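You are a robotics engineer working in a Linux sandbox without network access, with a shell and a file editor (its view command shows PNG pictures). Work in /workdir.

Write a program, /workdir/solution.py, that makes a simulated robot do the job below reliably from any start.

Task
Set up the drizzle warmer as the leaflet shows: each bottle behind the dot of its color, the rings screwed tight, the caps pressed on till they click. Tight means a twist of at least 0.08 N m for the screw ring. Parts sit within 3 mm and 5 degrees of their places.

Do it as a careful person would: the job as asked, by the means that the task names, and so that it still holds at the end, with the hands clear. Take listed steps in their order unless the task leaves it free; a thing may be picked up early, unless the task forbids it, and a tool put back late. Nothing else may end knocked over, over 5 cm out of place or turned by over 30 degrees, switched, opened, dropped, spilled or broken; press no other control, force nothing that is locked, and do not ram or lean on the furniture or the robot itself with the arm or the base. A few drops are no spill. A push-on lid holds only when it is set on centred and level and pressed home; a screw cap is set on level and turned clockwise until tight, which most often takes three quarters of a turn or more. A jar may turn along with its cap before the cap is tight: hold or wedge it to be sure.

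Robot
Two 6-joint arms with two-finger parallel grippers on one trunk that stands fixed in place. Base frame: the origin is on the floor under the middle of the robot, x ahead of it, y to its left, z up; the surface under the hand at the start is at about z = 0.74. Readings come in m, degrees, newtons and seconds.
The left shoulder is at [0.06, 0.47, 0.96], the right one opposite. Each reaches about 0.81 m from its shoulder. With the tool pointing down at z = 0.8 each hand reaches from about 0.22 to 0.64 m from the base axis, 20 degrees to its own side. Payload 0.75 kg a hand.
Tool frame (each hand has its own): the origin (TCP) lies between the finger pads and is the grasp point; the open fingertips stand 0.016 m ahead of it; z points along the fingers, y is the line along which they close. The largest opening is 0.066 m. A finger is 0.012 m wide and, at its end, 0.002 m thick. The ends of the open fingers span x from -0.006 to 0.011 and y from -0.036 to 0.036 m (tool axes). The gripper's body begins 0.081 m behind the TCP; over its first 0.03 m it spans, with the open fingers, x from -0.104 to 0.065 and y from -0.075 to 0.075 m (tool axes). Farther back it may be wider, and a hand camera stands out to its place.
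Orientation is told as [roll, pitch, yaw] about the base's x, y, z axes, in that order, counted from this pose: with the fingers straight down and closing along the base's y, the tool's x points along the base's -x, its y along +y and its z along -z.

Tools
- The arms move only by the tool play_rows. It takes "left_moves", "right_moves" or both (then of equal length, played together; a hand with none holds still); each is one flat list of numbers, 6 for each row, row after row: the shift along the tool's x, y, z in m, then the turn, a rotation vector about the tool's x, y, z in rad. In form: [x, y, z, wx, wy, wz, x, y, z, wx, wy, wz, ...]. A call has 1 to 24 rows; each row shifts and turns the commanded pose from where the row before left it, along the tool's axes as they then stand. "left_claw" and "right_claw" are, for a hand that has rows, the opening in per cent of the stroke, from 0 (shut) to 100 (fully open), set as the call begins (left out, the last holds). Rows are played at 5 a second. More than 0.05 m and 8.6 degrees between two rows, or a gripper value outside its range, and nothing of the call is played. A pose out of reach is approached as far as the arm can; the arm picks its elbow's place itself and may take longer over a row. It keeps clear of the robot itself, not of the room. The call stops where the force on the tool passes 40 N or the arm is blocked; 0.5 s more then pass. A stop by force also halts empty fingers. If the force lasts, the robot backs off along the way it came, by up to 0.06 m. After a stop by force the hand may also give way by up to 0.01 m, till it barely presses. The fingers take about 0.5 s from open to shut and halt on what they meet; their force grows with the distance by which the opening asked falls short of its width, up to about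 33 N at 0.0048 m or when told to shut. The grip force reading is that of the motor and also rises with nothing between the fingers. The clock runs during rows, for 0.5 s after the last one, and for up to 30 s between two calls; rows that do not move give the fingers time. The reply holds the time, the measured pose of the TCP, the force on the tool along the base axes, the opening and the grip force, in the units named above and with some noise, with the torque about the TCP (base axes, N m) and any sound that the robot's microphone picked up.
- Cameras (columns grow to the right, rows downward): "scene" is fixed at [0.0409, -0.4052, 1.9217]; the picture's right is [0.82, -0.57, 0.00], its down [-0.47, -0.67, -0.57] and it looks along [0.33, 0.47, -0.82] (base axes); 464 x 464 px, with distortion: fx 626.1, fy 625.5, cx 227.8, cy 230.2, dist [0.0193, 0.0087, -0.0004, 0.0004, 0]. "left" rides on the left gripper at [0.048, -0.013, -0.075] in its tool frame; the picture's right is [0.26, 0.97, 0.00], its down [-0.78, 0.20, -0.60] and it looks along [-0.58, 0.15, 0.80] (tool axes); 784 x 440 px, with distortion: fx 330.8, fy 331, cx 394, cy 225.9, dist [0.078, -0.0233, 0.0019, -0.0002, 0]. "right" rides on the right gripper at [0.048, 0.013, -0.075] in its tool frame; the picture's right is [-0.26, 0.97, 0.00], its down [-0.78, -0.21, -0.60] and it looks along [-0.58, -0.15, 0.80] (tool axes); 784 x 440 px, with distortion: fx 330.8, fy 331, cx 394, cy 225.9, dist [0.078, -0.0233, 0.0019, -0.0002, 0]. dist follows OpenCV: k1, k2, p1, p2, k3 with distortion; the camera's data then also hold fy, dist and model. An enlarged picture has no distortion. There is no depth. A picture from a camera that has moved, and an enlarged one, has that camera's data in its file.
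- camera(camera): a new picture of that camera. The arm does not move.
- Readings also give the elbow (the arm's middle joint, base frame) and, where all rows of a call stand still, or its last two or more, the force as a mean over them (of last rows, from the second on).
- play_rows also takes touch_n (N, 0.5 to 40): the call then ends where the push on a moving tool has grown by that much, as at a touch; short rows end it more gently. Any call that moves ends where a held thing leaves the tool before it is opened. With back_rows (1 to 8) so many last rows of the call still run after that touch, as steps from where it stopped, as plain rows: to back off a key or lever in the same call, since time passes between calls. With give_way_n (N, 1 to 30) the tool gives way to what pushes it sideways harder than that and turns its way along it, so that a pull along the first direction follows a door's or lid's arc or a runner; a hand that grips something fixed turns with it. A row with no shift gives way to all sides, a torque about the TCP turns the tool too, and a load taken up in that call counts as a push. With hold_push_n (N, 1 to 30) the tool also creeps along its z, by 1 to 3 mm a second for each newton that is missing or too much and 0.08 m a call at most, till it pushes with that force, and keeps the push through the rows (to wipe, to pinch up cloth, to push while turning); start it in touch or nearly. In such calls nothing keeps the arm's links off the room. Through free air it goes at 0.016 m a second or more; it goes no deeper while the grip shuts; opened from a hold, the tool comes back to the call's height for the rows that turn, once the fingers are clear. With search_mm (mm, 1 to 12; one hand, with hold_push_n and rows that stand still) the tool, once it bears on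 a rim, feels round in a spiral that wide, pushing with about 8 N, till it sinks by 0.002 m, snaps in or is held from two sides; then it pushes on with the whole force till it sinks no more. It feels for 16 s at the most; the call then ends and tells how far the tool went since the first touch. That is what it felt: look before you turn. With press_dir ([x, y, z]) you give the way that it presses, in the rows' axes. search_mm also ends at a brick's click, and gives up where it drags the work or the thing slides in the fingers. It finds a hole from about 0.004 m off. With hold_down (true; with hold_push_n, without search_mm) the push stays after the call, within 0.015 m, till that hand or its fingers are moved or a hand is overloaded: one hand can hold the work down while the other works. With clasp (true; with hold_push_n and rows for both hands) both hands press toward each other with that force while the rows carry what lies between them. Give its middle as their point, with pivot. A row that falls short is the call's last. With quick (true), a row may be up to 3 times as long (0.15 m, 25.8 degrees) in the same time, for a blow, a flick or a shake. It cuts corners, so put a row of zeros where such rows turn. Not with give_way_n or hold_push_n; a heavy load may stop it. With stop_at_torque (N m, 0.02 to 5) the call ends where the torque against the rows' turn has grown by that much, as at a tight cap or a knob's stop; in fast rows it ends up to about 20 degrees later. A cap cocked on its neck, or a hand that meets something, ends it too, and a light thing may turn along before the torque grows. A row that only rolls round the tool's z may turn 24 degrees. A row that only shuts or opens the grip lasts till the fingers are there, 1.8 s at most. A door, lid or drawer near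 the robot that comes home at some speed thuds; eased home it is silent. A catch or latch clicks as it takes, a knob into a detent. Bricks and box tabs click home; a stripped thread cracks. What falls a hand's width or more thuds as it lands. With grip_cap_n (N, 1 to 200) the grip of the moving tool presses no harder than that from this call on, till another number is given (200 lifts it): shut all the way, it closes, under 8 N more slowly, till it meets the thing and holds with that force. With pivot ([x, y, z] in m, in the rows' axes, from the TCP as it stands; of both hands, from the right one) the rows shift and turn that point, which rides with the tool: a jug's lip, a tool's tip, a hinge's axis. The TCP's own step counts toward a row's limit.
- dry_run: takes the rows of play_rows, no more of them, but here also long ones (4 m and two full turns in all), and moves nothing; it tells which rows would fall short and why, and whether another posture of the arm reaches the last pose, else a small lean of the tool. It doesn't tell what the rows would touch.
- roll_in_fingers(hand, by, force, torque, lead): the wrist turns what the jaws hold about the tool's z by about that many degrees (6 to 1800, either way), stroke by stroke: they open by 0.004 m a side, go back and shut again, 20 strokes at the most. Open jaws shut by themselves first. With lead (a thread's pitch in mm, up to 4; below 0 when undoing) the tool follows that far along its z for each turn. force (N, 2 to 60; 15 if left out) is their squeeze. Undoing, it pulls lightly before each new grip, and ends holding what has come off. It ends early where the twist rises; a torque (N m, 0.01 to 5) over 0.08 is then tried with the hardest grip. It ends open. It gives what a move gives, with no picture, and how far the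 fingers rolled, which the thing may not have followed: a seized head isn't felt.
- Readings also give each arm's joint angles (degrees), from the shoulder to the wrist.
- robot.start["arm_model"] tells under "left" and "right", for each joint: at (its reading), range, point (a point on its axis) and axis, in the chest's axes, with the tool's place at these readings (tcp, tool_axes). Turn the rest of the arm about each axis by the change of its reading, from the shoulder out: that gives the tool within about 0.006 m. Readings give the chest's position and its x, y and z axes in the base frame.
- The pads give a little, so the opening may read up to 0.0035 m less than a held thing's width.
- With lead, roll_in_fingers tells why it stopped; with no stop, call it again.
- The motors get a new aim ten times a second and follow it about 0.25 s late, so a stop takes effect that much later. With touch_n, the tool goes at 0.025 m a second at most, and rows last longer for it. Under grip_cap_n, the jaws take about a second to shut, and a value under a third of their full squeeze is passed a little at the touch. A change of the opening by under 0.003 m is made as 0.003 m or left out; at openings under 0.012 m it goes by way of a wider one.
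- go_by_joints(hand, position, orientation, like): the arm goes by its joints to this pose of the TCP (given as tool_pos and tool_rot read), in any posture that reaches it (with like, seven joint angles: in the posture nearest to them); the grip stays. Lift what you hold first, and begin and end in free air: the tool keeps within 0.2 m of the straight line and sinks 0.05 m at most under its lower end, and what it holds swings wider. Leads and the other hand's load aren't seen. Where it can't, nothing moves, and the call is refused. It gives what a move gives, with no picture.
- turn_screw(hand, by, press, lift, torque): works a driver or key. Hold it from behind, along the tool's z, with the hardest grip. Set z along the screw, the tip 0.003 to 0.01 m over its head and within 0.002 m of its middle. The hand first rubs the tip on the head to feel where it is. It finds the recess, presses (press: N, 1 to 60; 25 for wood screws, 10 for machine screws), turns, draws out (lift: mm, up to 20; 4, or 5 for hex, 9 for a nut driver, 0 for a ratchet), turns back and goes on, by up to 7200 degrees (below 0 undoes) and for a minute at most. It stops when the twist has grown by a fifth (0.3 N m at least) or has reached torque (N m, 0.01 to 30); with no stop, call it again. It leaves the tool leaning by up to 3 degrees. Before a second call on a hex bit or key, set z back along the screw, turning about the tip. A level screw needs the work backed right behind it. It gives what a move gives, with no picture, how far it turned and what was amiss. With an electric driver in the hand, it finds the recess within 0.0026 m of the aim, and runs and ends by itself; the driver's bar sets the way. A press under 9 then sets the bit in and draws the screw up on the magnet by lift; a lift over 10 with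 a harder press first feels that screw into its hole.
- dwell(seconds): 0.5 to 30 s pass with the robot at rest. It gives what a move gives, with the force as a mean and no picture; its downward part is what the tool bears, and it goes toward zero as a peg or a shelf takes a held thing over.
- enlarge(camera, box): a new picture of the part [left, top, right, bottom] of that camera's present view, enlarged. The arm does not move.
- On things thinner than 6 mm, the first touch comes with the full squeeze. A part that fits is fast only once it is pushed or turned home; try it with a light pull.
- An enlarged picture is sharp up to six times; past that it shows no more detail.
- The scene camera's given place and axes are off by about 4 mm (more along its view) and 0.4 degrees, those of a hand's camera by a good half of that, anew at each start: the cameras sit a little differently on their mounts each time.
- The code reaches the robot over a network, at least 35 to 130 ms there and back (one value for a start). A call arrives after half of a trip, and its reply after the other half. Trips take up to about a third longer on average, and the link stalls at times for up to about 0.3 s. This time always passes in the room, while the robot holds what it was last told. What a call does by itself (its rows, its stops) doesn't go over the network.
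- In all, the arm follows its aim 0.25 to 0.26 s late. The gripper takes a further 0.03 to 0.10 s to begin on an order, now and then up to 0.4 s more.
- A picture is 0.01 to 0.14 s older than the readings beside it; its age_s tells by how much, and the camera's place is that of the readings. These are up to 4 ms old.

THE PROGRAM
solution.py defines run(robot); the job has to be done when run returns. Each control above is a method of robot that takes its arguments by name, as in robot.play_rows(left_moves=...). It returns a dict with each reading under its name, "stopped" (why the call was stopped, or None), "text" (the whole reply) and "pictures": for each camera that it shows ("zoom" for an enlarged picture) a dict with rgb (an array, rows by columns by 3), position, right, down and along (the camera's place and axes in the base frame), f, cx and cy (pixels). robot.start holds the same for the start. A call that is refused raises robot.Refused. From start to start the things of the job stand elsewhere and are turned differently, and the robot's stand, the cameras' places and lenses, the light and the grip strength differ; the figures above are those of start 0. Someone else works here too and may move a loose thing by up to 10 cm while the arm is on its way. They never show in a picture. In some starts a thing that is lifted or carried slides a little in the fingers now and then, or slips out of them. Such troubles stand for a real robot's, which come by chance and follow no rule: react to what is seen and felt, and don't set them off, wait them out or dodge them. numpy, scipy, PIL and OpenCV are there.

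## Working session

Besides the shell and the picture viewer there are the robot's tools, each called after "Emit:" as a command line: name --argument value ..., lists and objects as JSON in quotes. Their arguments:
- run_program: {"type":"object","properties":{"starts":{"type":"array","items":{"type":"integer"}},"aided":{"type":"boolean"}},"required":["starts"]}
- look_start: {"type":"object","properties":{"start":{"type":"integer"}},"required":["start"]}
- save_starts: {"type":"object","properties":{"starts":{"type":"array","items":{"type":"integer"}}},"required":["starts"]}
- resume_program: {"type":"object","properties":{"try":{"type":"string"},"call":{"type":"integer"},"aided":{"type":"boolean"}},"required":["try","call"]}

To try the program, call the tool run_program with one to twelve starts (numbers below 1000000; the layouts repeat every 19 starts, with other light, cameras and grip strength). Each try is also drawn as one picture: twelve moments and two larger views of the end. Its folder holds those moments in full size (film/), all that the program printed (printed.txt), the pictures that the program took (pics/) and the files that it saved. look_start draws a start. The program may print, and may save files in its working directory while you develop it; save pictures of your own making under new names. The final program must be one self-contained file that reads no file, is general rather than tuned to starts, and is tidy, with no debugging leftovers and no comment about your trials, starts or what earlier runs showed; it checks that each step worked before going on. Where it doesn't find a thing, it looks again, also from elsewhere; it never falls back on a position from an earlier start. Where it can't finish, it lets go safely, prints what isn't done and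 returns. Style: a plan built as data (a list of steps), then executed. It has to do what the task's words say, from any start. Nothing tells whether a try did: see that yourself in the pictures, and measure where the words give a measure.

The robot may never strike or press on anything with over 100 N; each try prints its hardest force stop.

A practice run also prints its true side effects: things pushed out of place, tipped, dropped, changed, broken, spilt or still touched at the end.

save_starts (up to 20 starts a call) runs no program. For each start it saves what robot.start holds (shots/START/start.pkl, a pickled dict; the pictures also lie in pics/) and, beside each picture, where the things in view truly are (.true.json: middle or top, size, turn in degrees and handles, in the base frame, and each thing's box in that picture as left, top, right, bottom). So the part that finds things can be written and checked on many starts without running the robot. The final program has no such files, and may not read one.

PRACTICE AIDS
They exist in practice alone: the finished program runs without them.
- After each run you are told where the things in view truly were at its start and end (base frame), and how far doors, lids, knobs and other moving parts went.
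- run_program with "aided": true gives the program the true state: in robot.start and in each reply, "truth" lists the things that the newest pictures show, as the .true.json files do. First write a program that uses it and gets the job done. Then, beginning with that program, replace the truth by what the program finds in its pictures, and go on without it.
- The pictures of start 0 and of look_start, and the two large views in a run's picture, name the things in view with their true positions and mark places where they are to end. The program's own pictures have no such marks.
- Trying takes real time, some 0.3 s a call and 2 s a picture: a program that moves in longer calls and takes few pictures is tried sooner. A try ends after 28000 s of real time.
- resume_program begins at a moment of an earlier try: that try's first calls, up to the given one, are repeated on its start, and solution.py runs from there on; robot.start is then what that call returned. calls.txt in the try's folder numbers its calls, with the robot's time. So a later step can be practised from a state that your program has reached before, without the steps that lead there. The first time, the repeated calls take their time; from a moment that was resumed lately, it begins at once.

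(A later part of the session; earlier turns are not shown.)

```bash
cd /workdir && cat src/65_handling.py src/27_parts.py exp/x_dbg.py exp/x_r.py
```

```text
# ---------------------------------------------------------------------------------------------
# Taking parts up and setting them down
# ---------------------------------------------------------------------------------------------

MOST_HOPS = 6


class Load:
    """A part between an arm's fingers; `hold` is its pose in the tool's frame."""

    def __init__(self, thing, hold, opening):
        self.thing, self.hold, self.opening = thing, hold, opening

    @property
    def points(self):
        surface = self.thing.kind.shape.surface
        return apply(self.hold, surface[::len(surface) // 150 + 1])

    def tool_for(self, pose):
        return pose @ inverse(self.hold)

    def follow(self, arm):
        self.thing.pose = arm.here @ self.hold
        if arm.opening < 0.3 * self.opening:
            arm.load, self.thing.lost = None, True
            raise Setback(f"the {self.thing.kind.name} slipped out of the fingers")


def clearing_height(thing, tool):
    """How far the tool has to rise for its fingertips to be well above a thing."""
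    return max(thing.points[:, 2].max() + 10 * MM - apply(tool, FINGERTIP)[2], 18 * MM)


def take(world, move):
    """Goes to a part, looks whether it is still there, and picks it up."""
    arm, thing, hold, kind = move.arm, move.thing, move.hold, move.thing.kind
    rise = clearing_height(thing, thing.pose @ hold.tool)
    arm.grip(opening_for(hold.grip.width))
    world.travel(arm, shifted(thing.pose @ hold.tool, Z * (rise + 18 * MM)))
    fit = Fit(kind.shape, thing.pose, [arm.look(thing.points, 8 * MM)], on_table(thing, 2.5),
              solids_round(thing, world.others(thing)))
    if fit.support < SEEN * kind.sure:
        thing.lost = True
        raise Setback(f"the {kind.name} is not where it was")
    thing.pose = fit.pose
    grasp = thing.pose @ hold.tool
    top = shifted(grasp, Z * rise)
    arm.settle(shifted(top, -Z * 6 * MM), shifted(top, Z * 8 * MM), FINGERTIP, 1.2 * MM)
    arm.settle(grasp, top, FINGERTIP, 1.8 * MM, afresh=False)
    if arm.miss(grasp, FINGERTIP)[2] < -1.5 * MM:
        arm.lower(grasp, FINGERTIP)
    arrived = norm(arm.miss(grasp, FINGERTIP)) < 3.5 * MM
    if arrived:
        arm.grip(0, rows=4)
    if not -4.5 * MM < arm.opening - hold.grip.width < 2 * MM:
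        thing.lost = True
        arm.shunned.append(grasp)
        raise Setback(f"the fingers did not {'close on' if arrived else 'get down beside'} the {kind.name}")
    offset = arm.miss(grasp, FINGERTIP) @ arm.here[:3, :3] * [1, 0, 1]
    arm.load = Load(thing, shifted(inverse(move.final.tool), offset), arm.opening)
    arm.lift(20 * MM)


def check_hold(arm, view=None):
    """Finds out how the part sits between the fingers; it may have slid."""
    load, shape = arm.load, arm.load.thing.kind.shape
    pose, view = load.thing.pose, view or arm.look(load.thing.points, 6 * MM)
    lever = pose[:3, 3] - apply(arm.here, FINGERTIP - 4 * MM * Z)
    spin = min(0.1 / shape.radius, 3)
    fits = []
    for slide in (1, 4):
        fits.append(Fit(shape, pose, [view], freedoms((slide, 0.3, slide), (0.3 * spin, slide * spin, 0.3 * spin),
                                                     arm.here[:3, :3], lever)))
        if fits[0].support > load.thing.kind.sure:
            break
    fit = fits[-1] if fits[-1].support > fits[0].support + 0.05 else fits[0]
    if fit.support < SEEN * load.thing.kind.sure:
        raise Setback(f"the {load.thing.kind.name} cannot be made out between the fingers")
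    load.hold, load.thing.pose = inverse(arm.here) @ fit.pose, fit.pose


def let_go(arm):
    thing, opening = arm.load.thing, arm.load.opening
    arm.rest()
    arm.load = None
    arm.grip(opening_for(opening + 2 * MM), rows=2)
    arm.lift(clearing_height(thing, arm.here) + 18 * MM)


def set_down(world, arm, target, station):
    """Puts the held part on the table."""
    load = arm.load
    world.travel(arm, shifted(load.tool_for(target), Z * 25 * MM))
    try:
        check_hold(arm)
    except Setback:
        target = shifted(target, Z * 2 * MM)
    else:
        target = shifted(target, Z * (TABLE - apply(target, load.thing.kind.shape.surface)[:, 2].min()))
    goal = load.tool_for(target)
    top = shifted(goal, Z * 16 * MM)
    arm.settle(shifted(goal, Z * 4 * MM), top, FINGERTIP, 1.5 * MM)
    arm.drop(shifted(goal, -Z * MM), top)
    let_go(arm)
    load.thing.pose = station


def bring(world, things, seat, rise, bearers=()):
    """Gets one of some like parts into a hand that can put it on a seat; returns that arm."""
    for _ in range(MOST_HOPS):
        for thing in things:
            if thing.lost:
                world.find_again(thing)
        move = world.best_move(things, seat, rise, bearers)
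        if not np.isfinite(move.cost):
            raise Setback(f"no way is open to bring a {move.thing.kind.name} to its place")
        take(world, move)
        if move.station is None:
            return move.arm
        set_down(world, move.arm, move.target, move.station)
        things = [move.thing]
    raise Setback(f"the {things[0].kind.name} does not come to lie as it should")


def free_hands(world):
    """After a setback: sets down whatever is held and draws both hands back."""
    for arm in world.arms:
        if not arm.load and not arm.parked:
            arm.rest()
            arm.grip(opening_for(arm.opening), rows=2)
            arm.lift(40 * MM)
    for arm in world.arms:
        if arm.load:
            arm.lift(50 * MM)
            thing, hold = arm.load.thing, arm.load.hold
            likest = np.argmax(np.einsum("nij,ji->n", thing.kind.tools[:, :3, :3], hold[:3, :3])
                               - abs(thing.kind.widths - arm.opening) / (10 * MM))
            choice = world.arms.index(arm), (thing.kind.families == likest).any(1).argmax()
            station = min(world.stations(thing, True), key=lambda s: s.cost[choice] + lean_of(s.pose))
            final = thing.kind.holds[station.hold[choice]]
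            arm.load.hold = hold @ flat(0, 0, 0, thing.kind.holds[likest].facing - final.facing)
            set_down(world, arm, station.pose, station.pose)


# ---------------------------------------------------------------------------------------------
# The kit and the gripper. Every part's origin is the middle of its foot. The warmer's origin lies
# under the middle of its well, its x axis runs along the well and its dots are on the -y side.
# ---------------------------------------------------------------------------------------------

SLOT_X = (-84, -28, 28, 84)
DOT_Y, DOT_RADIUS = -46, 9.4
PROBE_HOLE = (135, 0)

WARMER = Shape(
    Loft([(0, 152, 56, 8), (50, 152, 56, 8)], at=(0, -12), rims={1: LIGHT_IN}),
    Loft([(16, 115.8, 25.8, 1.5), (50, 115.8, 25.8, 1.5)], hollow=True, rims={1: DARK_IN}),
    Loft([(20, 2.6, 2.6, 1.6), (50, 2.6, 2.6, 1.6)], at=PROBE_HOLE, hollow=True, rims={1: DARK_IN}),
    *[Loft([(49.9, DOT_RADIUS), (50, DOT_RADIUS)], at=(x, DOT_Y), rims={1: DARK_IN}) for x in SLOT_X])
LINER = Shape(
    Loft([(0, 114.8, 24.8, 5.5), (45.2, 114.8, 24.8, 5.5)], rims={1: PURPLE_IN}),
    Loft([(2, 112.6, 22.6, 4), (46, 112.6, 22.6, 4)], hollow=True))
COVER = Shape(
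    Loft([(0, 119, 29, 1), (13, 119, 29, 1)], rims={1: PURPLE_IN}),
    Loft([(0, 116, 26, 1), (9, 116, 26, 1)], hollow=True),
    *[Loft([(9, 18.8, 18.8, 7), (13, 18.8, 18.8, 7)], at=(x, 0), hollow=True, rims={0: ANY, 1: ANY}) for x in SLOT_X])
BOTTLE = Shape(
    Loft([(0, 18, 18, 8.5), (72, 18, 18, 8.5), (78.7, 18, 18, 8.5), (86, 12.2, 12.2, 5.5)],
         rims={0: ANY, 1: ANY, 2: ANY, 3: ANY}, limbs={0: ANY, 1: ANY}),
    Loft([(86, 11.5), (93, 11.5), (94, 12.2), (100.5, 12.2), (102, 11.4)], rims={4: ANY}),
    Loft([(102, 7.9), (107.8, 7.9), (110, 6.5)], rims={2: ANY}, limbs={0: ANY}),
    Loft([(110, 5), (110.05, 5)], rims={1: DARK_IN}))
NOZZLE = Shape(
    Loft([(0, 12), (2, 12)], rims={1: ANY}),
    Loft([(2, 9.5), (13, 9.5), (24, 6.05)], rims={0: ANY, 2: ANY}, limbs={0: ANY, 1: ANY}),
    Loft([(24, 4), (31.3, 4), (33, 2.8)], rims={2: ANY}, limbs={0: ANY}),
    Loft([(30, 1.3), (33, 1.3)], hollow=True, rims={1: DARK_IN}))
RING = Shape(
    Loft([(0, 16.6), (13, 16.6), (14, 15.5)], rims={0: ANY, 1: ANY}, limbs={0: ANY}),
    Loft([(0, 13), (11.3, 13), (11.4, 10.5), (14, 10.5)], hollow=True, rims={3: ANY}))
CAP = Shape(
    Loft([(0, 7), (9.4, 7), (16, 7), (18, 6.3), (19, 5.4)], rims={0: ANY, 1: ANY, 3: ANY, 4: ANY}, limbs={0: ANY, 1: ANY}),
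    Loft([(0, 4.3), (9, 4.3)], hollow=True, rims={0: DARK_IN}))
PROBE = Shape(
    Loft([(66, 4), (68.3, 14.4), (79.3, 14.4), (80.5, 13)], rims={1: ANY, 2: ANY, 3: ANY}, limbs={1: ANY}),
    Loft([(0, 0.5), (3, 2), (66, 2)], limbs={0: ANY, 1: ANY}))
STAND = Shape(
    Loft([(0, 25, 25, 1), (42, 25, 25, 1)], rims={1: ANY}),
    Loft([(10, 2.6), (42, 2.6)], hollow=True, rims={1: DARK_IN}))

FINGERTIP = np.array([4.3, 0, 16.4]) * MM
PITCH_STEP = 7.5
ALL_ROUND = np.arange(0, 360, 7.5)


class Grip:
    """Where the fingers take a part (mm, degrees): their tips `height` above its foot, where it is
    `width` wide. The tool may face `facings` in the part's frame, pitch about its closing line by
    up to `pitch`, and leans across that line by `lean`. A `makeshift` serves only to move the part.
    """

    def __init__(self, height, width, pitch, facings=ALL_ROUND, lean=0, cost=0.0, makeshift=False):
        self.height, self.width, self.lean = height * MM, width * MM, lean * DEG
        self.pitches = np.arange(-(pitch // PITCH_STEP), pitch // PITCH_STEP + 1) * PITCH_STEP
        self.facings, self.cost, self.makeshift = facings, cost, makeshift


class Hold:
    """A grip at one facing and pitch; `tool` is the tool's pose in the part's frame."""

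    def __init__(self, grip, facing, pitch):
        self.grip, self.facing, self.pitch = grip, facing * DEG, pitch * DEG
        axes = turn(Z * self.facing) @ turn(X * grip.lean) @ turn(-Y * self.pitch) @ DOWN
        tips = Z * (grip.height + (2 + 4 * abs(np.sin(self.pitch))) * MM) + axes[:, 2] * 2 * MM
        self.tool = frame(tips - axes @ FINGERTIP, axes)


class Kind:
    """A sort of part.

    period: the turn about its axis after which it looks the same (0 if round);
    sure: the support from which a sighting needs no closer look;
    rests: the ways it can lie on the table, as (lean of its axis, height of its origin);
    tint: how its colour differs from the table's; marks: points on it (mm) that help to calibrate.
    Holds that differ only by the part's symmetry form a family; neighbours differ by a pitch step.
    """

    def __init__(self, name, shape, count, period, sure, rests, grips=(), tint=None, marks=()):
        self.name, self.shape, self.count, self.period, self.sure = name, shape, count, period * DEG, sure
        self.tint, self.marks = tint, np.array(marks) * MM
        self.rests = [frame((-np.sin(lean * DEG) * shape.height / 2, 0, lift * MM), turn(Y * lean * DEG))
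                      for lean, lift in rests]
        self.holds, members = [], {}
        for grip in grips:
            for facing, pitch in itertools.product(grip.facings, grip.pitches):
                members.setdefault((grip, facing % period if period else 0, pitch), []).append(len(self.holds))
                self.holds.append(Hold(grip, facing, pitch))
        self.tools = np.array([hold.tool for hold in self.holds])
        self.widths, self.leans = np.array([(hold.grip.width, hold.grip.lean) for hold in self.holds]).reshape(-1, 2).T
        self.families = np.array(list(members.values()))
        order = {family: index for index, family in enumerate(members)}
        self.neighbours = np.array([[order.get((grip, facing, pitch + step * PITCH_STEP), index) for step in (0, -1, 1)]
                                    for (grip, facing, pitch), index in order.items()])


UPRIGHT, ALONG, ACROSS = (0, 0), (0, 180), (90, 270)
PURPLE, RED = unit(np.array([[1, -6, 5], [9, -5, -4.0]]))
KINDS = {kind.name: kind for kind in (
    Kind("warmer", WARMER, 1, 360, 0.4, [UPRIGHT], marks=[(x, y, 50) for x in (-100, 100) for y in (-46, 26)]),
    Kind("cover", COVER, 1, 180, 0.55, [UPRIGHT], [Grip(3, 58, 45, ALONG), Grip(5, 18.4, 38, ACROSS, cost=2)],
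         PURPLE, [(-84, 0, 12), (84, 0, 12)]),
    Kind("liner", LINER, 1, 180, 0.3, [UPRIGHT],
         [Grip(37, 50, 45, ALONG)] + [Grip(35, 49, 30, ALONG, lean, cost=5) for lean in (-14, 14)]),
    Kind("stand", STAND, 1, 90, 0.6, [UPRIGHT]),
    Kind("bottle", BOTTLE, 4, 90, 0.44, [UPRIGHT, (90, 18)], [Grip(90, 24.4, 143, ALL_ROUND[::2])], marks=[(0, 0, 85)]),
    Kind("ring", RING, 4, 0, 0.55, [UPRIGHT, (90, 16.4), (180, 14)],
         [Grip(4, 32.8, 180), Grip(7, 32.8, 53, cost=2, makeshift=True)], PURPLE, [(0, 0, 11)]),
    Kind("cap", CAP, 4, 0, 0.7, [UPRIGHT, (90, 7), (180, 19)],
         [Grip(5, 14, 180), Grip(7.5, 19, 0, lean=90, cost=2, makeshift=True)], RED),
    Kind("thermometer", PROBE, 1, 0, 0.6, [(79.3, 1.4)], [Grip(69, 28.8, 128)]),
    Kind("nozzle", NOZZLE, 4, 0, 0.6, [UPRIGHT, (105, 12.1)],
         [Grip(5, 19, 158), Grip(24, 8, 53, cost=3, makeshift=True)]))}

# One finger in the tool frame (mm), with y counted outward from its tip.
FINGER_PIECES = [np.array([[-0.9, 0, 16.3], [9.4, 0, 16.5], [9.4, 2, 16.5], [-0.9, 2, 16.3],
                           [-24, 6.3, -48], [20.3, 5.4, -38], [20.3, 24.4, -38], [-24, 30, -48]]),
                 np.array([(x, y, z) for x, z in ((15, -37), (26, -45), (28, -51), (25, -57), (20, -71),
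                                                  (-31, -71), (-30, -50)) for y in (6, 30)])]
FINGER_PLANES = [ConvexHull(piece * MM).equations for piece in FINGER_PIECES]
FINGER_EDGES = [([9.38, 0, 16.51], [-0.87, -0.16, 16.2], Z),
                ([-0.87, -0.16, 16.2], [-15.22, 3.78, -23.8], -X),
                ([9.19, 2.89, 14.56], [14.97, 14.44, -13.44], X)]


class Fingertips:
    """The edges that the open fingers show against the room."""
    radius = 0.04

    @staticmethod
    def edges(eye, spacing):
        return [(*line_samples(*((np.array([start, end]) * MM + Y * STROKE / 2) * [1, side, 1]), out, spacing), DARK_IN)
                for start, end, out in FINGER_EDGES for side in (1, -1)]

    @staticmethod
    def hides(points, eye):
        return np.zeros(len(points), bool)


FINGERTIPS = Fingertips()




# ======== development diagnostics (not part of the final program) ========
import pickle, time, traceback
np.set_printoptions(precision=1,suppress=True,linewidth=220,floatmode='fixed',sign=' ')
class D: n=0;calls=0;truth={};job=None;pics=0;step='';heard=[];robot=None;clock=0
def _draw(fit,label):
    for o in fit.outlines[:2]:
        im=o.view.rgb.copy();gap,clear=o.nearest_edges(3);near=np.hypot(.7,.1*MM*o.view.scale(fit.pose[:3,3]))
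        for s,g,c in zip(o.spots,gap,clear): cv2.circle(im,tuple((s*8).round().astype(int).tolist()),10,(0,255,0) if abs(g)<1.5*near and c>.4 else (255,0,0),-1,cv2.LINE_AA,3)
        cv2.putText(im,'%d %s %.2f'%(D.n,label,fit.support),(4,20),0,.7,(255,255,0),2)
        cv2.imwrite('f%03d_%s%s.jpg'%(D.n,label,'' if o is fit.outlines[0] else '_b'),im[...,::-1],[1,85])
_Fit=Fit
class Fit(_Fit):
    def __init__(self,shape,pose,views,freedom,others=(),coarse=True):
        import sys;who=sys._getframe(1).f_code.co_name;_Fit.__init__(self,shape,pose,views,freedom,others,coarse)
        if who in('find','landmark_tracks','take_stock','sight_fingers'): return
        D.n+=1;name=[k for k,v in globals().items() if v is shape][0].lower();d=difference(self.pose,pose)
        print('    f%d %s %s sup %.2f sh %.2f d'%(D.n,who,name,self.support,self.share),d[:3]/MM,d[3:]/DEG);_draw(self,who+'_'+name)
        if self.support<.5 or D.keep: pickle.dump(dict(name=name,pose=pose,freedom=freedom,views=[{k:x for k,x in v.__dict__.items() if k not in('arm','cache')} for v in views],others=[([k for k,v in globals().items() if v is s][0],p) for s,p in others]),open('f%03d.pkl'%D.n,'wb'))
D.keep=False;D.limit=1900;D.more=900
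def truths(p,r=.02):
    for t in D.truth or []:
        m=t.get('centre')
        if m is not None and norm(np.array(m[:2])-p[:2])<r: print('      TRUE',t['name'],t['centre'],t['yaw'],t['tilt'])
def _wrap(owner,name,after):
    f=owner[name] if isinstance(owner,dict) else getattr(owner,name)
    def g(*a,**k):
        r=f(*a,**k);after(r,*a,**k);return r
    owner.__setitem__(name,g) if isinstance(owner,dict) else setattr(owner,name,g)
def _note(a): return [l[:200] for l in a.reply['text'].split('\n') if not l.strip().startswith(('left_','right_','chest','clock'))]
def _force(a): return np.array(a.reply[a.side+'_wrist_force'])
def _read(r,a,reply):
    if reply is a.robot.start: return
    D.calls+=1;D.clock=reply['clock'];extra=[l for l in reply['text'].split('\n') if 'heard' in l]
    if (reply['stopped'] and 'torque' not in reply['stopped']) or extra: print('    !',D.robot.n,a.side,(reply['stopped'] or '')[:90],*extra)
_wrap(Arm,'read',_read)
_wrap(Arm,'settle',lambda r,a,pose,top,point=np.zeros(3),tolerance=.6*MM,afresh=True:norm(a.miss(pose,point))>tolerance and print('    settle left',a.miss(pose,point)/MM))
_wrap(Arm,'drop',lambda r,a,pose,top:norm(a.miss(pose,FINGERTIP))>4*MM and print('    drop miss',a.miss(pose,FINGERTIP)/MM))
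_wrap(Arm,'lower',lambda r,a,pose,point=np.zeros(3),*x,**k:print('    lower miss',a.miss(pose,point)/MM,'F',_force(a)))
_take=take
def take(w,m):
    print('  take',m.thing.kind.name,m.arm.side,m.thing.middle/MM,'lean %.0f pitch %.0f'%(lean_of(m.thing.pose)/DEG,m.hold.pitch/DEG),'*'*(m.hold.grip.cost>0),'cost %.1f'%m.cost,'->',m.station[:3,3]/MM if m.station is not None else 'seat','call',D.robot.n)
    _take(w,m);print('    took %.1f'%(m.arm.opening/MM),'off',(m.arm.load.hold-inverse(m.final.tool))[:3,3]/MM)
_wrap(globals(),'set_on',lambda r,a,pose,deep,att:print('    set_on',(a.load.thing.pose-pose)[:3,3]/MM,'F',_force(a)))
_wrap(globals(),'tip_in',lambda r,a,rim,*x:print('    tip_in',difference(a.load.thing.pose,rim)[:3]/MM,difference(a.load.thing.pose,rim)[3:]/DEG,'F',_force(a)))
def _turned(r,j,poses,*s,**k):
    a=j.world.arms[0];e=a.miss(poses[-1],Z*.011)/MM
    print(' %d%s:%.2f'%(len(poses),'s'*len(k),a.twist),e if norm(e)>2 else '',end='' if r else 'STOP')
_wrap(Job,'turn_through',_turned)
_wrap(Job,'screw_ring',lambda r,j,s:print())
_wrap(Job,'press_cap',lambda r,j,a,goal:print('    pressed',r,a.miss(goal,FINGERTIP)/MM,'over',(a.here-a.aim)[:3,3]/MM,_force(a)))
_wrap(Job,'look_over',lambda r,j,slot:(print('    yaw %.1f of %.1f'%(r[1]/DEG,yaw_of(j.one('cover').pose)/DEG)),truths(j.stacks[slot]['bottle'].middle)))
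_wrap(World,'inspect',lambda r,w,t,p:print('  inspect',t.kind.name,p/MM,r,t.middle/MM,'lean %.0f'%(lean_of(t.pose)/DEG)))
_wrap(World,'take_stock',lambda r,w,v:print('  stock',' '.join('%s%d'%(t.kind.name[:3],t.support*100) for t in w.things),'wall %.3f'%w.wall))
_wrap(Search,'find',lambda r,s,k,*a:s.grid is not AREA and print('    find',k.name,[(round(t.support,2),round(lean_of(t.pose)/DEG)) for t in r]))
_attempt=attempt
def _save(job,name):
    names={id(t):i for i,t in enumerate(job.world.things)}
    pickle.dump(dict(arms=[dict({k:v for k,v in a.__dict__.items() if k not in('robot','lens','reply','load')},lens_data=dict(f=a.lens.focal[0],fy=a.lens.focal[1],cx=a.lens.centre[0],cy=a.lens.centre[1],dist=a.lens.bend)) for a in job.world.arms],things=[dict(t.__dict__,kind=t.kind.name) for t in job.world.things],
        world={k:getattr(job.world,k) for k in('wall','clutter','table')},stacks=[{k:names[id(t)] for k,t in s.items()} for s in job.stacks],n=D.n),open(name,'wb'))
def attempt(job,step):
    k=PLAN.index(step);print('== %d'%k,step.title,'call',D.robot.n,'t %.0f'%D.clock);_save(job,'state_%d.pkl'%D.robot.n)
    return _attempt(job,step)
class Counter:
    def __init__(s,r): s.r=r;s.n=0;s.start=r.start;s.Refused=r.Refused
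    def __getattr__(s,k):
        f=getattr(s.r,k)
        def g(**a):
            s.n+=1
            try: r=f(**a)
            except s.Refused as e: print('    REFUSED',k,str(e)[:200]);raise
            if r.get('truth'): D.truth=r['truth']
            if s.n>D.limit: raise KeyError('call limit')
            return r
        return g
_run=run
def run(robot):
    D.robot=Counter(robot);t=time.time()
    try: _run(D.robot)
    except Exception: traceback.print_exc()
    print('calls',D.robot.n,'clock',D.clock,'real %.0f'%(time.time()-t))
def restore(robot,name,start):
    """Job from a saved state (for resume_program)."""
    S=pickle.load(open(name,'rb'));S0=pickle.load(open('/workdir/shots/%d/start.pkl'%(start%19),'rb'))
    job=Job.__new__(Job);w=job.world=World.__new__(World);w.__dict__.update(S['world']);w.arms=[];D.n=S['n']
    for d in S['arms']:
        a=Arm.__new__(Arm);a.__dict__.update(d);a.robot=robot;a.load=None;a.shunned=d.get('shunned',[]);a.reply=robot.start
        pic=dict(rgb=np.zeros((*a.picture_size[::-1],3),np.uint8),**d['lens_data']) if 'lens_data' in d else S0['pictures'][a.side]
        a.lens=View(pic,a);w.arms.append(a)
    w.things=[]
    for d in S['things']:
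        t=Thing(KINDS[d['kind']],d['pose']);t.__dict__.update(dict(d,kind=KINDS[d['kind']]));w.things.append(t)
    job.stacks=[{k:w.things[i] for k,i in s.items()} for s in S['stacks']]
    for k,v in S.get('job',{}).items(): setattr(job,k,v)
    return job
def resumed(folder,call,first,last=99):
    """Makes run() carry on with PLAN[first:last] from a saved state."""
    global run
    def run(robot):
        global Job
        D.robot=Counter(robot);D.robot.n=call;D.limit=call+D.more;t=time.time()
        job=restore(D.robot,'/workdir/runs/%s/state_%d.pkl'%(folder,call),int(folder.split('start')[1]))
        try:
            if callable(first): first(job)
            else: work_off(job,PLAN[first:last])
        except Exception: traceback.print_exc()
        print('calls',D.robot.n,'clock',D.clock,'real %.0f'%(time.time()-t))
def test(job):
    w=job.world;a=w.arms[0];log=[]
    poses=[hand_pose((.51,.118,.96),-38*DEG,7*DEG),hand_pose((.53,.285,.96),-21*DEG,0),hand_pose((.337,-.094,.80),-65*DEG,15*DEG),hand_pose((.29,.02,.80),-63*DEG,0),hand_pose((.35,.46,.83),0,0),hand_pose((.45,-.03,.81),-52*DEG,22*DEG)]
    for ip,pose in enumerate(poses):
        for iv,ru in enumerate(([0,1.2,1.2,0,1.2,0],[0,1.5,2.2,0,1.2,0],[0,2.5,3,0,1.5,0])):
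            w.travel(a,shifted(pose,np.array([-.015,.01,.04])))
            top=shifted(pose,Z*11*MM);trim=np.zeros(6);out=[]
            for k in range(5):
                p=pose if k<4 else shifted(pose,-Z*9*MM)
                goal,start=a.readings_for(p),a.readings_for(top)
                ways=np.where(a.readings_for(shifted(top,-10*MM*Z))<start,-1,1)*(RUN_UP>0)
                lead=a.lag(goal,ways)+trim;back=-ways*np.array(ru)*DEG
                J=a.jacobian(start)[2]
                if iv: back[1]+=min((10*MM-J@back)/J[1],0)
                rec=[]
                for q in(start+back,start,goal): a.jump(q+lead);rec.append((q+lead,a.q.copy()))
                log.append(dict(ip=ip,iv=iv,k=k,ways=ways,goal=goal,rec=rec,g=a.gravity(goal),miss=a.miss(p,FINGERTIP)))
                if k==0 or k==2: trim+=.9*(goal-a.q)*(1 if k==0 else .5)
                out.append(a.miss(p,FINGERTIP)/MM)
            print(ip,iv,*out)
    pickle.dump((log,a.lag_fit),open('log.pkl','wb'))
resumed('031_start10',508,test)
```

```bash
cd /workdir && cat src/25_view.py src/26_shape.py src/46_find.py
```

```text
# ---------------------------------------------------------------------------------------------
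# Pictures
# ---------------------------------------------------------------------------------------------

class View:
    """A picture with its lens and the calibrated pose of its camera."""

    def __init__(self, picture, arm=None):
        self.rgb = np.ascontiguousarray(picture["rgb"], np.uint8)
        self.size = np.array(self.rgb.shape[1::-1])
        self.focal = np.array([picture["f"], picture.get("fy", picture["f"])])
        self.centre = np.array([picture["cx"], picture["cy"]])
        self.bend = np.array(picture.get("dist", np.zeros(5)), float)
        self.arm, self.cache = arm, {}
        if arm:
            self.joints, self.opening = arm.q.copy(), arm.opening
            self.pose, self.tool = arm.camera_pose(arm.q, arm.errors), arm.here
        else:
            self.tool = None
            self.pose = frame(picture["position"],
                              np.array([picture[k] for k in ("right", "down", "along")]).T)

    @property
    def eye(self):
        return self.pose[:3, 3]

    def pixels(self, local):
        """Pixels of points given in the camera's frame."""
        spot = local[..., :2] / np.maximum(local[..., 2:], 0.005)
        x, y = spot[..., 0], spot[..., 1]
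        k1, k2, p1, p2, _ = self.bend
        square = np.minimum(x * x + y * y, 2.2)
        skew = np.stack([2 * p1 * x * y + p2 * (square + 2 * x * x),
                         p1 * (square + 2 * y * y) + 2 * p2 * x * y], -1)
        return (spot * (1 + k1 * square + k2 * square ** 2)[..., None] + skew) * self.focal + self.centre

    def project(self, points):
        return self.pixels((np.asarray(points) - self.eye) @ self.pose[:3, :3])

    def normalised(self, pixels):
        lens = np.array([[self.focal[0], 0, self.centre[0]], [0, self.focal[1], self.centre[1]], [0, 0, 1]])
        spots = np.asarray(pixels, float).reshape(-1, 1, 2)
        return cv2.undistortPointsIter(spots, lens, self.bend, None, None, (3, 20, 1e-8))[:, 0]

    def rays(self, pixels):
        spots = self.normalised(pixels)
        return unit(np.c_[spots, np.ones(len(spots))]) @ self.pose[:3, :3].T

    def at_height(self, pixels, height):
        rays = self.rays(pixels)
        return self.eye + rays * ((height - self.eye[2]) / np.minimum(rays[:, 2:], -0.02))

    def scale(self, point):
        """Pixels per metre at a point."""
        return self.focal[0] / max((point - self.eye) @ self.pose[:3, 2], 0.02)

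    def shows(self, points, border=0):
        spots = self.project(points)
        ahead = (np.asarray(points) - self.eye) @ self.pose[:3, 2] > 0.02
        return ahead & np.all((spots > border) & (spots < self.size - 1 - border), axis=-1)

    def behind_fingers(self, points, margin=0.8 * MM):
        """Whether a finger of the camera's own hand stands between points and the lens."""
        hidden = np.zeros(len(points), bool)
        if self.tool is None:
            return hidden
        for side, planes in itertools.product((1, -1), FINGER_PLANES):
            ends = apply(inverse(self.tool), np.vstack([self.eye, points])) * [1, side, 1] - Y * self.opening / 2
            heights = ends @ planes[:, :3].T + planes[:, 3] - margin
            rise = heights[1:] - heights[0]
            crossing = -heights[0] / np.where(abs(rise) < 1e-9, 1e-9, rise)
            enters = np.where(rise < 0, crossing, 0).max(1)
            leaves = np.where(rise >= 0, crossing, 1).min(1)
            hidden |= np.maximum(enters, 0) < np.minimum(leaves, 1)
        return hidden

    @property
    def fingers(self):
        """Mask of the pixels that the camera's own fingers cover, or nearly."""
        if "fingers" not in self.cache:
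            grid = np.stack(np.meshgrid(*(np.arange(2, n, 4) for n in self.size)), -1)
            hidden = self.behind_fingers(self.eye + self.rays(grid), 2.5 * MM).reshape(grid.shape[:2])
            self.cache["fingers"] = cv2.resize(hidden.astype(np.uint8), tuple(self.size), interpolation=0) > 0
        return self.cache["fingers"]

    @property
    def faint(self):
        """Contrast per pixel at which an edge begins to stand out of this picture's grain."""
        if "faint" not in self.cache:
            smooth = np.log(cv2.GaussianBlur(self.rgb.astype(np.float32), (0, 0), 1.0) + 20)
            grain = np.linalg.norm(np.diff(smooth[::3], axis=1), axis=2)
            self.cache["faint"] = 0.008 + 1.5 * float(np.percentile(grain, 35))
        return self.cache["faint"]


# ---------------------------------------------------------------------------------------------
# Shapes, and fitting their outlines to pictures
# ---------------------------------------------------------------------------------------------

# How the colour changes across an edge, going outward; ANY takes every change.
ANY, LIGHT_IN, DARK_IN, PURPLE_IN, RED_IN = range(5)
CUES = unit(np.array([[0, 0, 0], [-1, -1, -1], [1, 1, 1], [-1, 2, -1], [-2, 1, 1.0]])).astype(np.float32)
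BINS = 16
AROUND = (np.arange(97) + 0.5) * 2 * np.pi / 96
MARCH = np.cumsum(0.6 * MM * 1.13 ** np.arange(28))


class Loft:
    """A stack of circles (z, radius) or rounded boxes (z, half x, half y, radius), given in mm.

    `rims` and `limbs` name the levels and the side bands whose edges show, each with its cue.
    """

    def __init__(self, levels, at=(0, 0), hollow=False, rims=None, limbs=None):
        rows = [row if len(row) == 4 else (row[0], row[1], row[1], row[1]) for row in levels]
        self.levels, self.at = np.array(rows, float) * MM, np.array([*at, 0.0]) * MM
        self.hollow, self.rims, self.limbs = hollow, rims or {}, limbs or {}

    def rim(self, level, angles):
        """Points of a level whose outward directions have these angles."""
        z, half_x, half_y, radius = self.levels[level]
        out = np.c_[np.cos(angles), np.sin(angles), np.zeros(len(angles))]
        return self.at + np.sign(out) * [half_x - radius, half_y - radius, 0] + out * radius + Z * z, out

    def surface(self, spacing):
        """Points all over the side walls."""
        z = self.levels[:, 0]
        heights = np.unique(np.r_[z, np.arange(z[0], z[-1], 2 * spacing)])
        rims = np.array([self.evenly(level, spacing, self.levels[:, 1:3].max(0).sum() * 4)[0] for level in range(len(z))])
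        return np.array([[np.interp(heights, z, column) for column in line.T] for line in rims.transpose(1, 0, 2)]
                        ).transpose(0, 2, 1).reshape(-1, 3)

    def evenly(self, level, spacing, length=None):
        """Evenly spaced points round a level, and their outward directions."""
        points, out = self.rim(level, AROUND)
        way = np.r_[0, np.cumsum(np.linalg.norm(np.diff(points, axis=0), axis=1))]
        stops = np.linspace(0, way[-1], max(12, int((length or way[-1]) / spacing)), endpoint=False)
        points, out = (np.stack([np.interp(stops, way, c) for c in a.T], 1) for a in (points, out))
        return points, unit(out)

    def contains(self, points, slack):
        """Whether points lie more than `slack` inside the side walls."""
        local, z = points - self.at, self.levels[:, 0]
        half_x, half_y, radius = (np.interp(local[..., 2], z, self.levels[:, k]) for k in (1, 2, 3))
        dx, dy = abs(local[..., 0]) - half_x + radius, abs(local[..., 1]) - half_y + radius
        gap = np.hypot(np.maximum(dx, 0), np.maximum(dy, 0)) + np.minimum(np.maximum(dx, dy), 0) - radius
        return (gap < -slack) & (local[..., 2] > z[0] + slack) & (local[..., 2] < z[-1] - slack)

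    def edges(self, eye, spacing):
        """Samples of the edges seen from `eye`, as (points, tangents, outward directions, cue)."""
        for level, cue in self.rims.items():
            points, out = self.evenly(level, spacing)
            yield points, np.cross(Z, out), out, cue
        for band, cue in self.limbs.items():
            (low, out), (high, _) = self.rim(band, AROUND), self.rim(band + 1, AROUND)
            facing = (np.cross(np.cross(Z, out), high - low) * (eye - low)).sum(1)
            for k in np.nonzero(facing[:-1] * facing[1:] < 0)[0]:
                share = facing[k] / (facing[k] - facing[k + 1])
                angle = AROUND[k:k + 1] + share * (AROUND[1] - AROUND[0])
                (start, normal), (end, _) = self.rim(band, angle), self.rim(band + 1, angle)
                yield (*line_samples(start[0], end[0], normal[0], spacing), cue)


def line_samples(start, end, outward, spacing):
    count = max(2, int(norm(end - start) / spacing))
    points = start + (np.arange(count)[:, None] + 0.5) / count * (end - start)
    return points, np.tile(unit(end - start), (count, 1)), np.tile(outward, (count, 1))


class Shape:
    """A solid made of lofts, less the hollow ones."""

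    def __init__(self, *lofts):
        self.lofts = lofts
        solid = [loft for loft in lofts if not loft.hollow]
        self.height = max(loft.levels[:, 0].max() for loft in solid)
        self.half = np.max([loft.levels[:, 1:3].max(0) + abs(loft.at[:2]) for loft in solid], axis=0)
        self.radius = max(norm(self.half - solid[0].levels[0, 3]) + solid[0].levels[0, 3], self.half.max())
        self.surface = np.vstack([loft.surface(2.5 * MM) for loft in solid])

    def contains(self, points, slack=0.15 * MM):
        inside = np.any([loft.contains(points, slack) for loft in self.lofts if not loft.hollow], axis=0)
        for loft in self.lofts:
            if loft.hollow:
                inside &= ~loft.contains(points, -slack)
        return inside

    def hides(self, points, eye, slack=0.15 * MM):
        """Whether the solid stands between points and the eye (both in its own frame)."""
        ways = unit(eye - points)
        reach = norm([self.radius, self.height / 2])
        first = np.maximum(((Z * self.height / 2 - points) * ways).sum(1) - reach, 0)
        steps = np.r_[MARCH, np.linspace(0, 2 * reach, 30)[1:]]
        return self.contains(points[:, None] + ways[:, None] * (first[:, None] + steps)[..., None], slack).any(1)

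    def edges(self, eye, spacing):
        return [edge for loft in self.lofts for edge in loft.edges(eye, spacing)]


class Outline:
    """The samples of a posed shape's edges that one view shows."""

    def __init__(self, shape, pose, view, others=(), pixels=6.0):
        eye = apply(inverse(pose), view.eye)
        edges = shape.edges(eye, max(pixels / view.scale(pose[:3, 3]), shape.radius / 45))
        points, tangents, outward = (np.vstack([edge[k] for edge in edges]) for k in range(3))
        cues = np.concatenate([np.full(len(edge[0]), edge[3]) for edge in edges])
        facing = ~shape.hides(points, eye)
        points = apply(pose, points)
        spots = view.project(points)
        along = unit(view.project(points + 1e-4 * tangents @ pose[:3, :3].T) - spots)
        normals = np.c_[-along[:, 1], along[:, 0]]
        out = ((view.project(points + 1e-4 * outward @ pose[:3, :3].T) - spots) * normals).sum(1)
        shown = facing & view.shows(points, 4)
        if shape is not FINGERTIPS:
            shown &= ~view.behind_fingers(points)
        for other, place in others:
            if shown.any():
                shown[shown] = ~other.hides(apply(inverse(place), points[shown]),
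                                            apply(inverse(place), view.eye), -0.7 * MM)
        self.view, self.share = view, shown.sum() / max(facing.sum(), 1)
        self.points, self.spots, self.cues = points[shown], spots[shown], cues[shown]
        self.normals = (normals * np.where(out < 0, -1, 1)[:, None])[shown]

    def slopes(self, origin, freedom):
        """Pixel motion of every sample for each column of `freedom` (twists about `origin`)."""
        moves = freedom[:3].T[:, None] + np.cross(freedom[3:].T[:, None], self.points - origin)
        return (self.view.project(self.points + 0.01 * moves) - self.spots).transpose(1, 2, 0) / 0.01

    def nearest_edges(self, reach=4):
        """Distance along each normal to the best edge near the sample, and that edge's clearness."""
        steps = np.arange(-reach - 3, reach + 3.1, 0.5)
        along = self.normals[:, ::-1] * [-1, 1]
        grid = (self.spots[:, None] + steps[:, None] * self.normals[:, None]).astype(np.float32)
        colours = self.view.rgb.astype(np.float32)
        lines = np.mean([cv2.remap(colours, grid + (k * along[:, None]).astype(np.float32), None,
                                   cv2.INTER_LINEAR, borderMode=cv2.BORDER_REPLICATE)
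                         for k in (-2, -1, 0, 1, 2)], axis=0)
        change = 2 * ndimage.gaussian_filter1d(lines, 1.6, axis=1, order=1) / (lines.mean(1, keepdims=True) + 20)
        strength = np.where((self.cues == ANY)[:, None], np.linalg.norm(change, axis=2),
                            np.einsum("nkc,nc->nk", change, CUES[self.cues]))
        before, here, after = strength[:, :-2], strength[:, 1:-1], strength[:, 2:]
        peaks = np.where((here >= before) & (here > after), clearness(here, self.view), 0)
        best = (peaks * np.exp(-0.5 * (steps[1:-1] / (0.6 * reach)) ** 2)).argmax(1)
        a, b, c, clear = (values[np.arange(len(best)), best] for values in (before, here, after, peaks))
        return steps[1:-1][best] + 0.25 * np.clip((c - a) / np.maximum(2 * b - a - c, 1e-6), -1, 1), clear


def clearness(strength, view):
    """Maps an edge's contrast per pixel to 0..1."""
    power = np.maximum(strength, 0) ** 2
    return power / (power + view.faint ** 2)


def edge_maps(view, cue, shrink, slack):
    """For every direction, how clearly an edge of this cue lies within `slack` of each pixel."""
    if (cue, shrink) not in view.cache:
        small = cv2.resize(view.rgb, None, fx=1 / shrink, fy=1 / shrink, interpolation=cv2.INTER_AREA)
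        smooth = np.log(cv2.GaussianBlur(small.astype(np.float32), (0, 0), 0.9) + 20)
        dx, dy = (cv2.Sobel(smooth, cv2.CV_32F, i, 1 - i, scale=0.125) for i in (1, 0))
        if cue == ANY:
            xx, xy, yy = (dx * dx).sum(2), (dx * dy).sum(2), (dy * dy).sum(2)
            size, angle = np.sqrt(xx + yy), 0.5 * np.arctan2(2 * xy, xx - yy)
        else:
            size, angle = cv2.cartToPolar(dx @ CUES[cue], dy @ CUES[cue])
        clear = 255 * clearness(size, view) * (0.4 + 0.6 * size / (cv2.dilate(size, np.ones((3, 3))) + 1e-6))
        agree = [np.cos(angle - k * np.float32(2 * np.pi / BINS)) for k in range(BINS)]
        view.cache[cue, shrink] = [(clear * np.square(np.square(a * a * (a > 0) if cue else a * a))).astype(np.uint8)
                                   for a in agree]
    if not slack:
        return np.array(view.cache[cue, shrink])
    box = (2 * slack + 1,) * 2
    return np.array([cv2.blur(cv2.dilate(m, np.ones(box)), box) for m in view.cache[cue, shrink]])


def search(outlines, origin, freedom):
    """Coarse to fine: the mix of the freedoms that lays most samples on edges."""
    random = np.random.default_rng(0)
    outlines = [o for o in outlines if len(o.points)]
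    slopes = [o.slopes(origin, freedom) for o in outlines]
    sway = np.sqrt(np.vstack([(s ** 2).sum(1) for s in slopes]).mean(0))
    trials = 1.3 * random.normal(size=(3000, len(sway)))
    blur = max(norm(sway) / 7, 1.0)
    for _ in range(5):
        score, count = -0.006 * (trials ** 2).sum(1), sum(min(len(o.points), 160) for o in outlines)
        for outline, slope in zip(outlines, slopes):
            some = np.linspace(0, len(slope) - 1, min(len(slope), 160)).astype(int)
            shrink = 2 if outline.view.focal[0] > 600 or blur > 3 else 1
            bins = np.round(np.arctan2(*outline.normals[some].T[::-1]) * BINS / (2 * np.pi)).astype(int) % BINS
            spots = (outline.spots[some, :, None] + slope[some] @ trials.T + 0.5) / shrink
            for cue in set(outline.cues[some]):
                maps = edge_maps(outline.view, cue, shrink, int(blur / shrink))
                own = outline.cues[some] == cue
                u, v = (np.clip(spots[own, k], 0, maps.shape[2 - k] - 1).astype(int) for k in (0, 1))
                score += maps[bins[own, None], v, u].sum(0) / (255.0 * count)
        best = trials[np.argsort(-score)[:60]]
        jitter = np.minimum(0.8 * blur / np.maximum(sway, 1e-6), 0.4)
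        trials = np.vstack([best, np.repeat(best, 24, 0) + jitter * random.normal(size=(1440, len(sway)))])
        blur = max(blur * 0.55, 0.7)
    return best[0]


class Fit:
    """A shape fitted to views, starting from `pose` and free along the 1-sigma twists in `freedom`.

    `support` is the share of the shown outline that lies on edges, `share` how much of it shows.
    """

    def __init__(self, shape, pose, views, freedom, others=(), coarse=True):
        self.pose, self.support, self.share = pose, 0.0, 0.0
        origin, state = pose[:3, 3], np.zeros(freedom.shape[1])
        for reach in ([None] if coarse else []) + [4, 3, 2, 2]:
            self.outlines = [o for o in (Outline(shape, self.pose, v, others) for v in views) if len(o.points)]
            if sum(len(o.points) for o in self.outlines) < 12:
                self.support = 0.0
                return
            if reach is None:
                state = search(self.outlines, origin, freedom)
            else:
                state = self.refined(state, freedom, reach)
            self.pose = nudged(pose, freedom @ state)
        self.share = max(o.share for o in self.outlines)

    def refined(self, state, freedom, reach):
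        slope = np.vstack([np.einsum("nak,na->nk", o.slopes(self.pose[:3, 3], freedom), o.normals)
                           for o in self.outlines])
        gap, clear = np.hstack([o.nearest_edges(reach) for o in self.outlines])
        near = np.concatenate([np.full(len(o.points), np.hypot(0.7, 0.1 * MM * o.view.scale(self.pose[:3, 3])))
                               for o in self.outlines])
        change = np.zeros(len(state))
        for _ in range(4):
            agree = clear / (1 + ((gap - slope @ change) / near) ** 2) ** 2
            weight = agree / near ** 2 * min(1, 60 / len(gap))
            normal = slope.T @ (slope * weight[:, None]) + np.eye(len(state))
            change = np.linalg.solve(normal, slope.T @ (weight * gap) - state)
        self.support = float((clear / (1 + ((gap - slope @ change) / (1.5 * near)) ** 4)).mean())
        self.covariance = freedom @ np.linalg.inv(normal) @ freedom.T
        return state + change


def freedoms(shift=(0, 0, 0), spin=(0, 0, 0), axes=np.eye(3), lever=(0, 0, 0)):
    """Twists along and about `axes` (mm, degrees); `lever` leads from the turns' centre to the origin."""
    shifts = [np.r_[axis * size * MM, 0, 0, 0] for axis, size in zip(axes.T, shift) if size]
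    spins = [np.r_[np.cross(axis, lever), axis] * size * DEG for axis, size in zip(axes.T, spin) if size]
    return np.array(shifts + spins).T




# ---------------------------------------------------------------------------------------------
# Finding things
# ---------------------------------------------------------------------------------------------

class Thing:
    """A part of the kit. `support` tells how well its outline was seen, `slot` which dot it belongs to."""

    def __init__(self, kind, pose, support=1.0):
        self.kind, self.pose, self.support = kind, pose, support
        self.slot, self.placed, self.lost = None, False, False

    @property
    def points(self):
        return apply(self.pose, self.kind.shape.surface)

    @property
    def middle(self):
        return apply(self.pose, Z * self.kind.shape.height / 2)

    @property
    def solid(self):
        return self.kind.shape, self.pose

    def covers(self, points, margin=0.0):
        """Whether points lie over the thing's bounding box, grown by a margin."""
        shape, offset = self.kind.shape, (np.asarray(points) - self.middle) * [1, 1, 0]
        if lean_of(self.pose) % np.pi < 20 * DEG and not self.kind.period:
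            return np.linalg.norm(offset, axis=-1) < shape.radius + margin
        return np.all(abs(offset @ self.pose[:3, :3]) < np.r_[shape.half, shape.height / 2] + margin, axis=-1)


def best_views(views, point, count, steep=0.0):
    """The views that show a point largest and most steeply."""
    def worth(view):
        shown = view.shows(point, 10) and not view.behind_fingers(point[None])[0]
        rise = unit(view.eye - point)[2]
        return shown * (rise > steep) * min(view.scale(point), 3000) * rise ** 2
    return [view for view in sorted(views, key=worth, reverse=True)[:count] if worth(view) > 0]


def on_table(thing, shift):
    """Freedoms of a thing that rests on the table, `shift` mm from where it is thought to be."""
    shape, standing = thing.kind.shape, abs(thing.pose[2, 2]) > 0.9
    spin = 0 if standing and not thing.kind.period else 0.08 * shift / max(shape.radius, shape.height / 2)
    return freedoms((shift, shift, 0.3), (0, 0, spin), lever=-thing.pose[:3, 2] * shape.height / 2)


def solids_round(thing, things):
    """The other things that may hide some of this one."""
    return [other.solid for other in things
            if other is not thing and other.covers(thing.middle, thing.kind.shape.radius + 0.04)]


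class Search:
    """Looks for things on a patch of the table by matching their outlines as seen from above."""

    def __init__(self, views, grid):
        self.views, self.grid, self.fields = views, grid, {}
        self.close = grid.cell < MM
        self.bare, self.seen = bare_map(views, grid)
        self.open = grid.grown((self.bare < 0.9) & (self.seen > 0.2), 8 * MM)
        self.ruled_out = np.zeros(grid.shape, bool)

    def rule_out(self, cells):
        self.ruled_out |= cells
        self.open &= ~cells

    def field(self, level, blur):
        if level not in self.fields:
            self.fields[level] = edge_field(self.views, self.grid, TABLE + level * 3 * MM)
        field = self.fields[level] * ~self.ruled_out
        return blur * (cv2.GaussianBlur(field.real, (0, 0), 0.7 * blur) + 1j * cv2.GaussianBlur(field.imag, (0, 0), 0.7 * blur))

    def guesses(self, kind, rest, count):
        """The poses at which the outline of a kind, resting this way, matches best."""
        shape, grid = kind.shape, self.grid
        eye = apply(inverse(rest), [1e-4, 1e-4, 5])
        edges = shape.edges(eye, 1.5 * MM)
        points, tangents = (np.vstack([edge[k] for edge in edges]) for k in (0, 1))
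        shown = np.nonzero(~shape.hides(points, eye) & (abs(tangents @ rest[2, :3]) < 0.8))[0]
        shown = shown[np.linspace(0, len(shown) - 1, min(len(shown), 70)).astype(int)]
        points, angles = apply(rest, points[shown]), heading((tangents[shown] @ rest[:3, :3].T).T)
        levels, level = np.unique(np.rint(points[:, 2] / (3 * MM)).astype(int), return_inverse=True)
        stride = 3 if shape.radius > 0.1 else 2 if shape.height > 0.05 else 1
        period = kind.period if abs(rest[2, 2]) > 0.9 else 2 * np.pi
        reach = np.linalg.norm(points[:, :2], axis=1).max()
        pad = int(reach / grid.cell) + 2
        fields = np.array([np.pad(self.field(k, stride), pad) for k in levels], np.complex64)
        rows, columns = np.nonzero(self.open[::stride, ::stride])
        centres = (rows * stride + pad) * fields.shape[2] + columns * stride + pad
        yaws = np.linspace(0, period, int(period * reach / (1.5 * (stride + 0.5) * grid.cell)) + 1, endpoint=False)
        scores = np.zeros((len(yaws), len(centres)), np.float32)
        for score, yaw in zip(scores, yaws):
            steps = np.rint(points @ turn(Z * yaw).T / grid.cell).astype(int)
            for k, (dx, dy, _), angle in zip(level, steps, angles + yaw):
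                score -= (fields[k].take(centres + dy * fields.shape[2] + dx) * np.complex64(np.exp(-2j * angle))).real
        best, found = scores.max(0, initial=0) / len(points), []
        while len(found) < count and best.max(initial=0) > 0.02:
            k = best.argmax()
            place = grid.floor[rows[k] * stride, columns[k] * stride]
            found.append(flat(*place, yaws[scores[:, k].argmax()]) @ rest)
            best[np.hypot(rows - rows[k], columns - columns[k]) * stride * grid.cell < 0.7 * shape.half.min()] = 0
        return found

    def tint_share(self, kind, pose):
        """How much of a thing's surface has the colour of its kind."""
        if kind.tint is None:
            return 1.0
        points = apply(pose, kind.shape.surface)
        points = points[points[:, 2] > points[:, 2].max() - 3 * MM]
        shares = []
        for view in best_views(self.views, points.mean(0), 4):
            u, v = np.clip(view.project(points), 0, view.size - 1).astype(int).T
            tint = log_colours(view)[v, u] - view.arm.table_tint
            tint -= tint.mean(1, keepdims=True)
            shares.append(np.mean((unit(tint) @ kind.tint > 0.93) & (np.linalg.norm(tint, axis=1) > 0.18)))
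        return np.median(shares) if shares else 0.0

    def find(self, kind, known, count, rests=None):
        """Up to `count` things of a kind that are not among the known ones, the likeliest first."""
        for thing in known:
            self.rule_out(self.grid.under(thing, 4 * MM))
        fits, large = [], kind.shape.radius > 0.1
        for rest in rests or kind.rests:
            for pose in self.guesses(kind, rest, count + (3 if kind.tint is not None or large else 8)):
                thing = Thing(kind, pose)
                if self.tint_share(kind, pose) > 0.25:
                    fit = Fit(kind.shape, pose, best_views(self.views, thing.middle, 5), on_table(thing, 1.5),
                              solids_round(thing, known), coarse=large or self.close)
                    fits.append(Thing(kind, fit.pose, fit.support))
        found = []
        for thing in sorted(fits, key=lambda thing: -thing.support):
            if not any(other.covers(thing.middle, 3 * MM) for other in found):
                found.append(thing)
        return found[:count]
```

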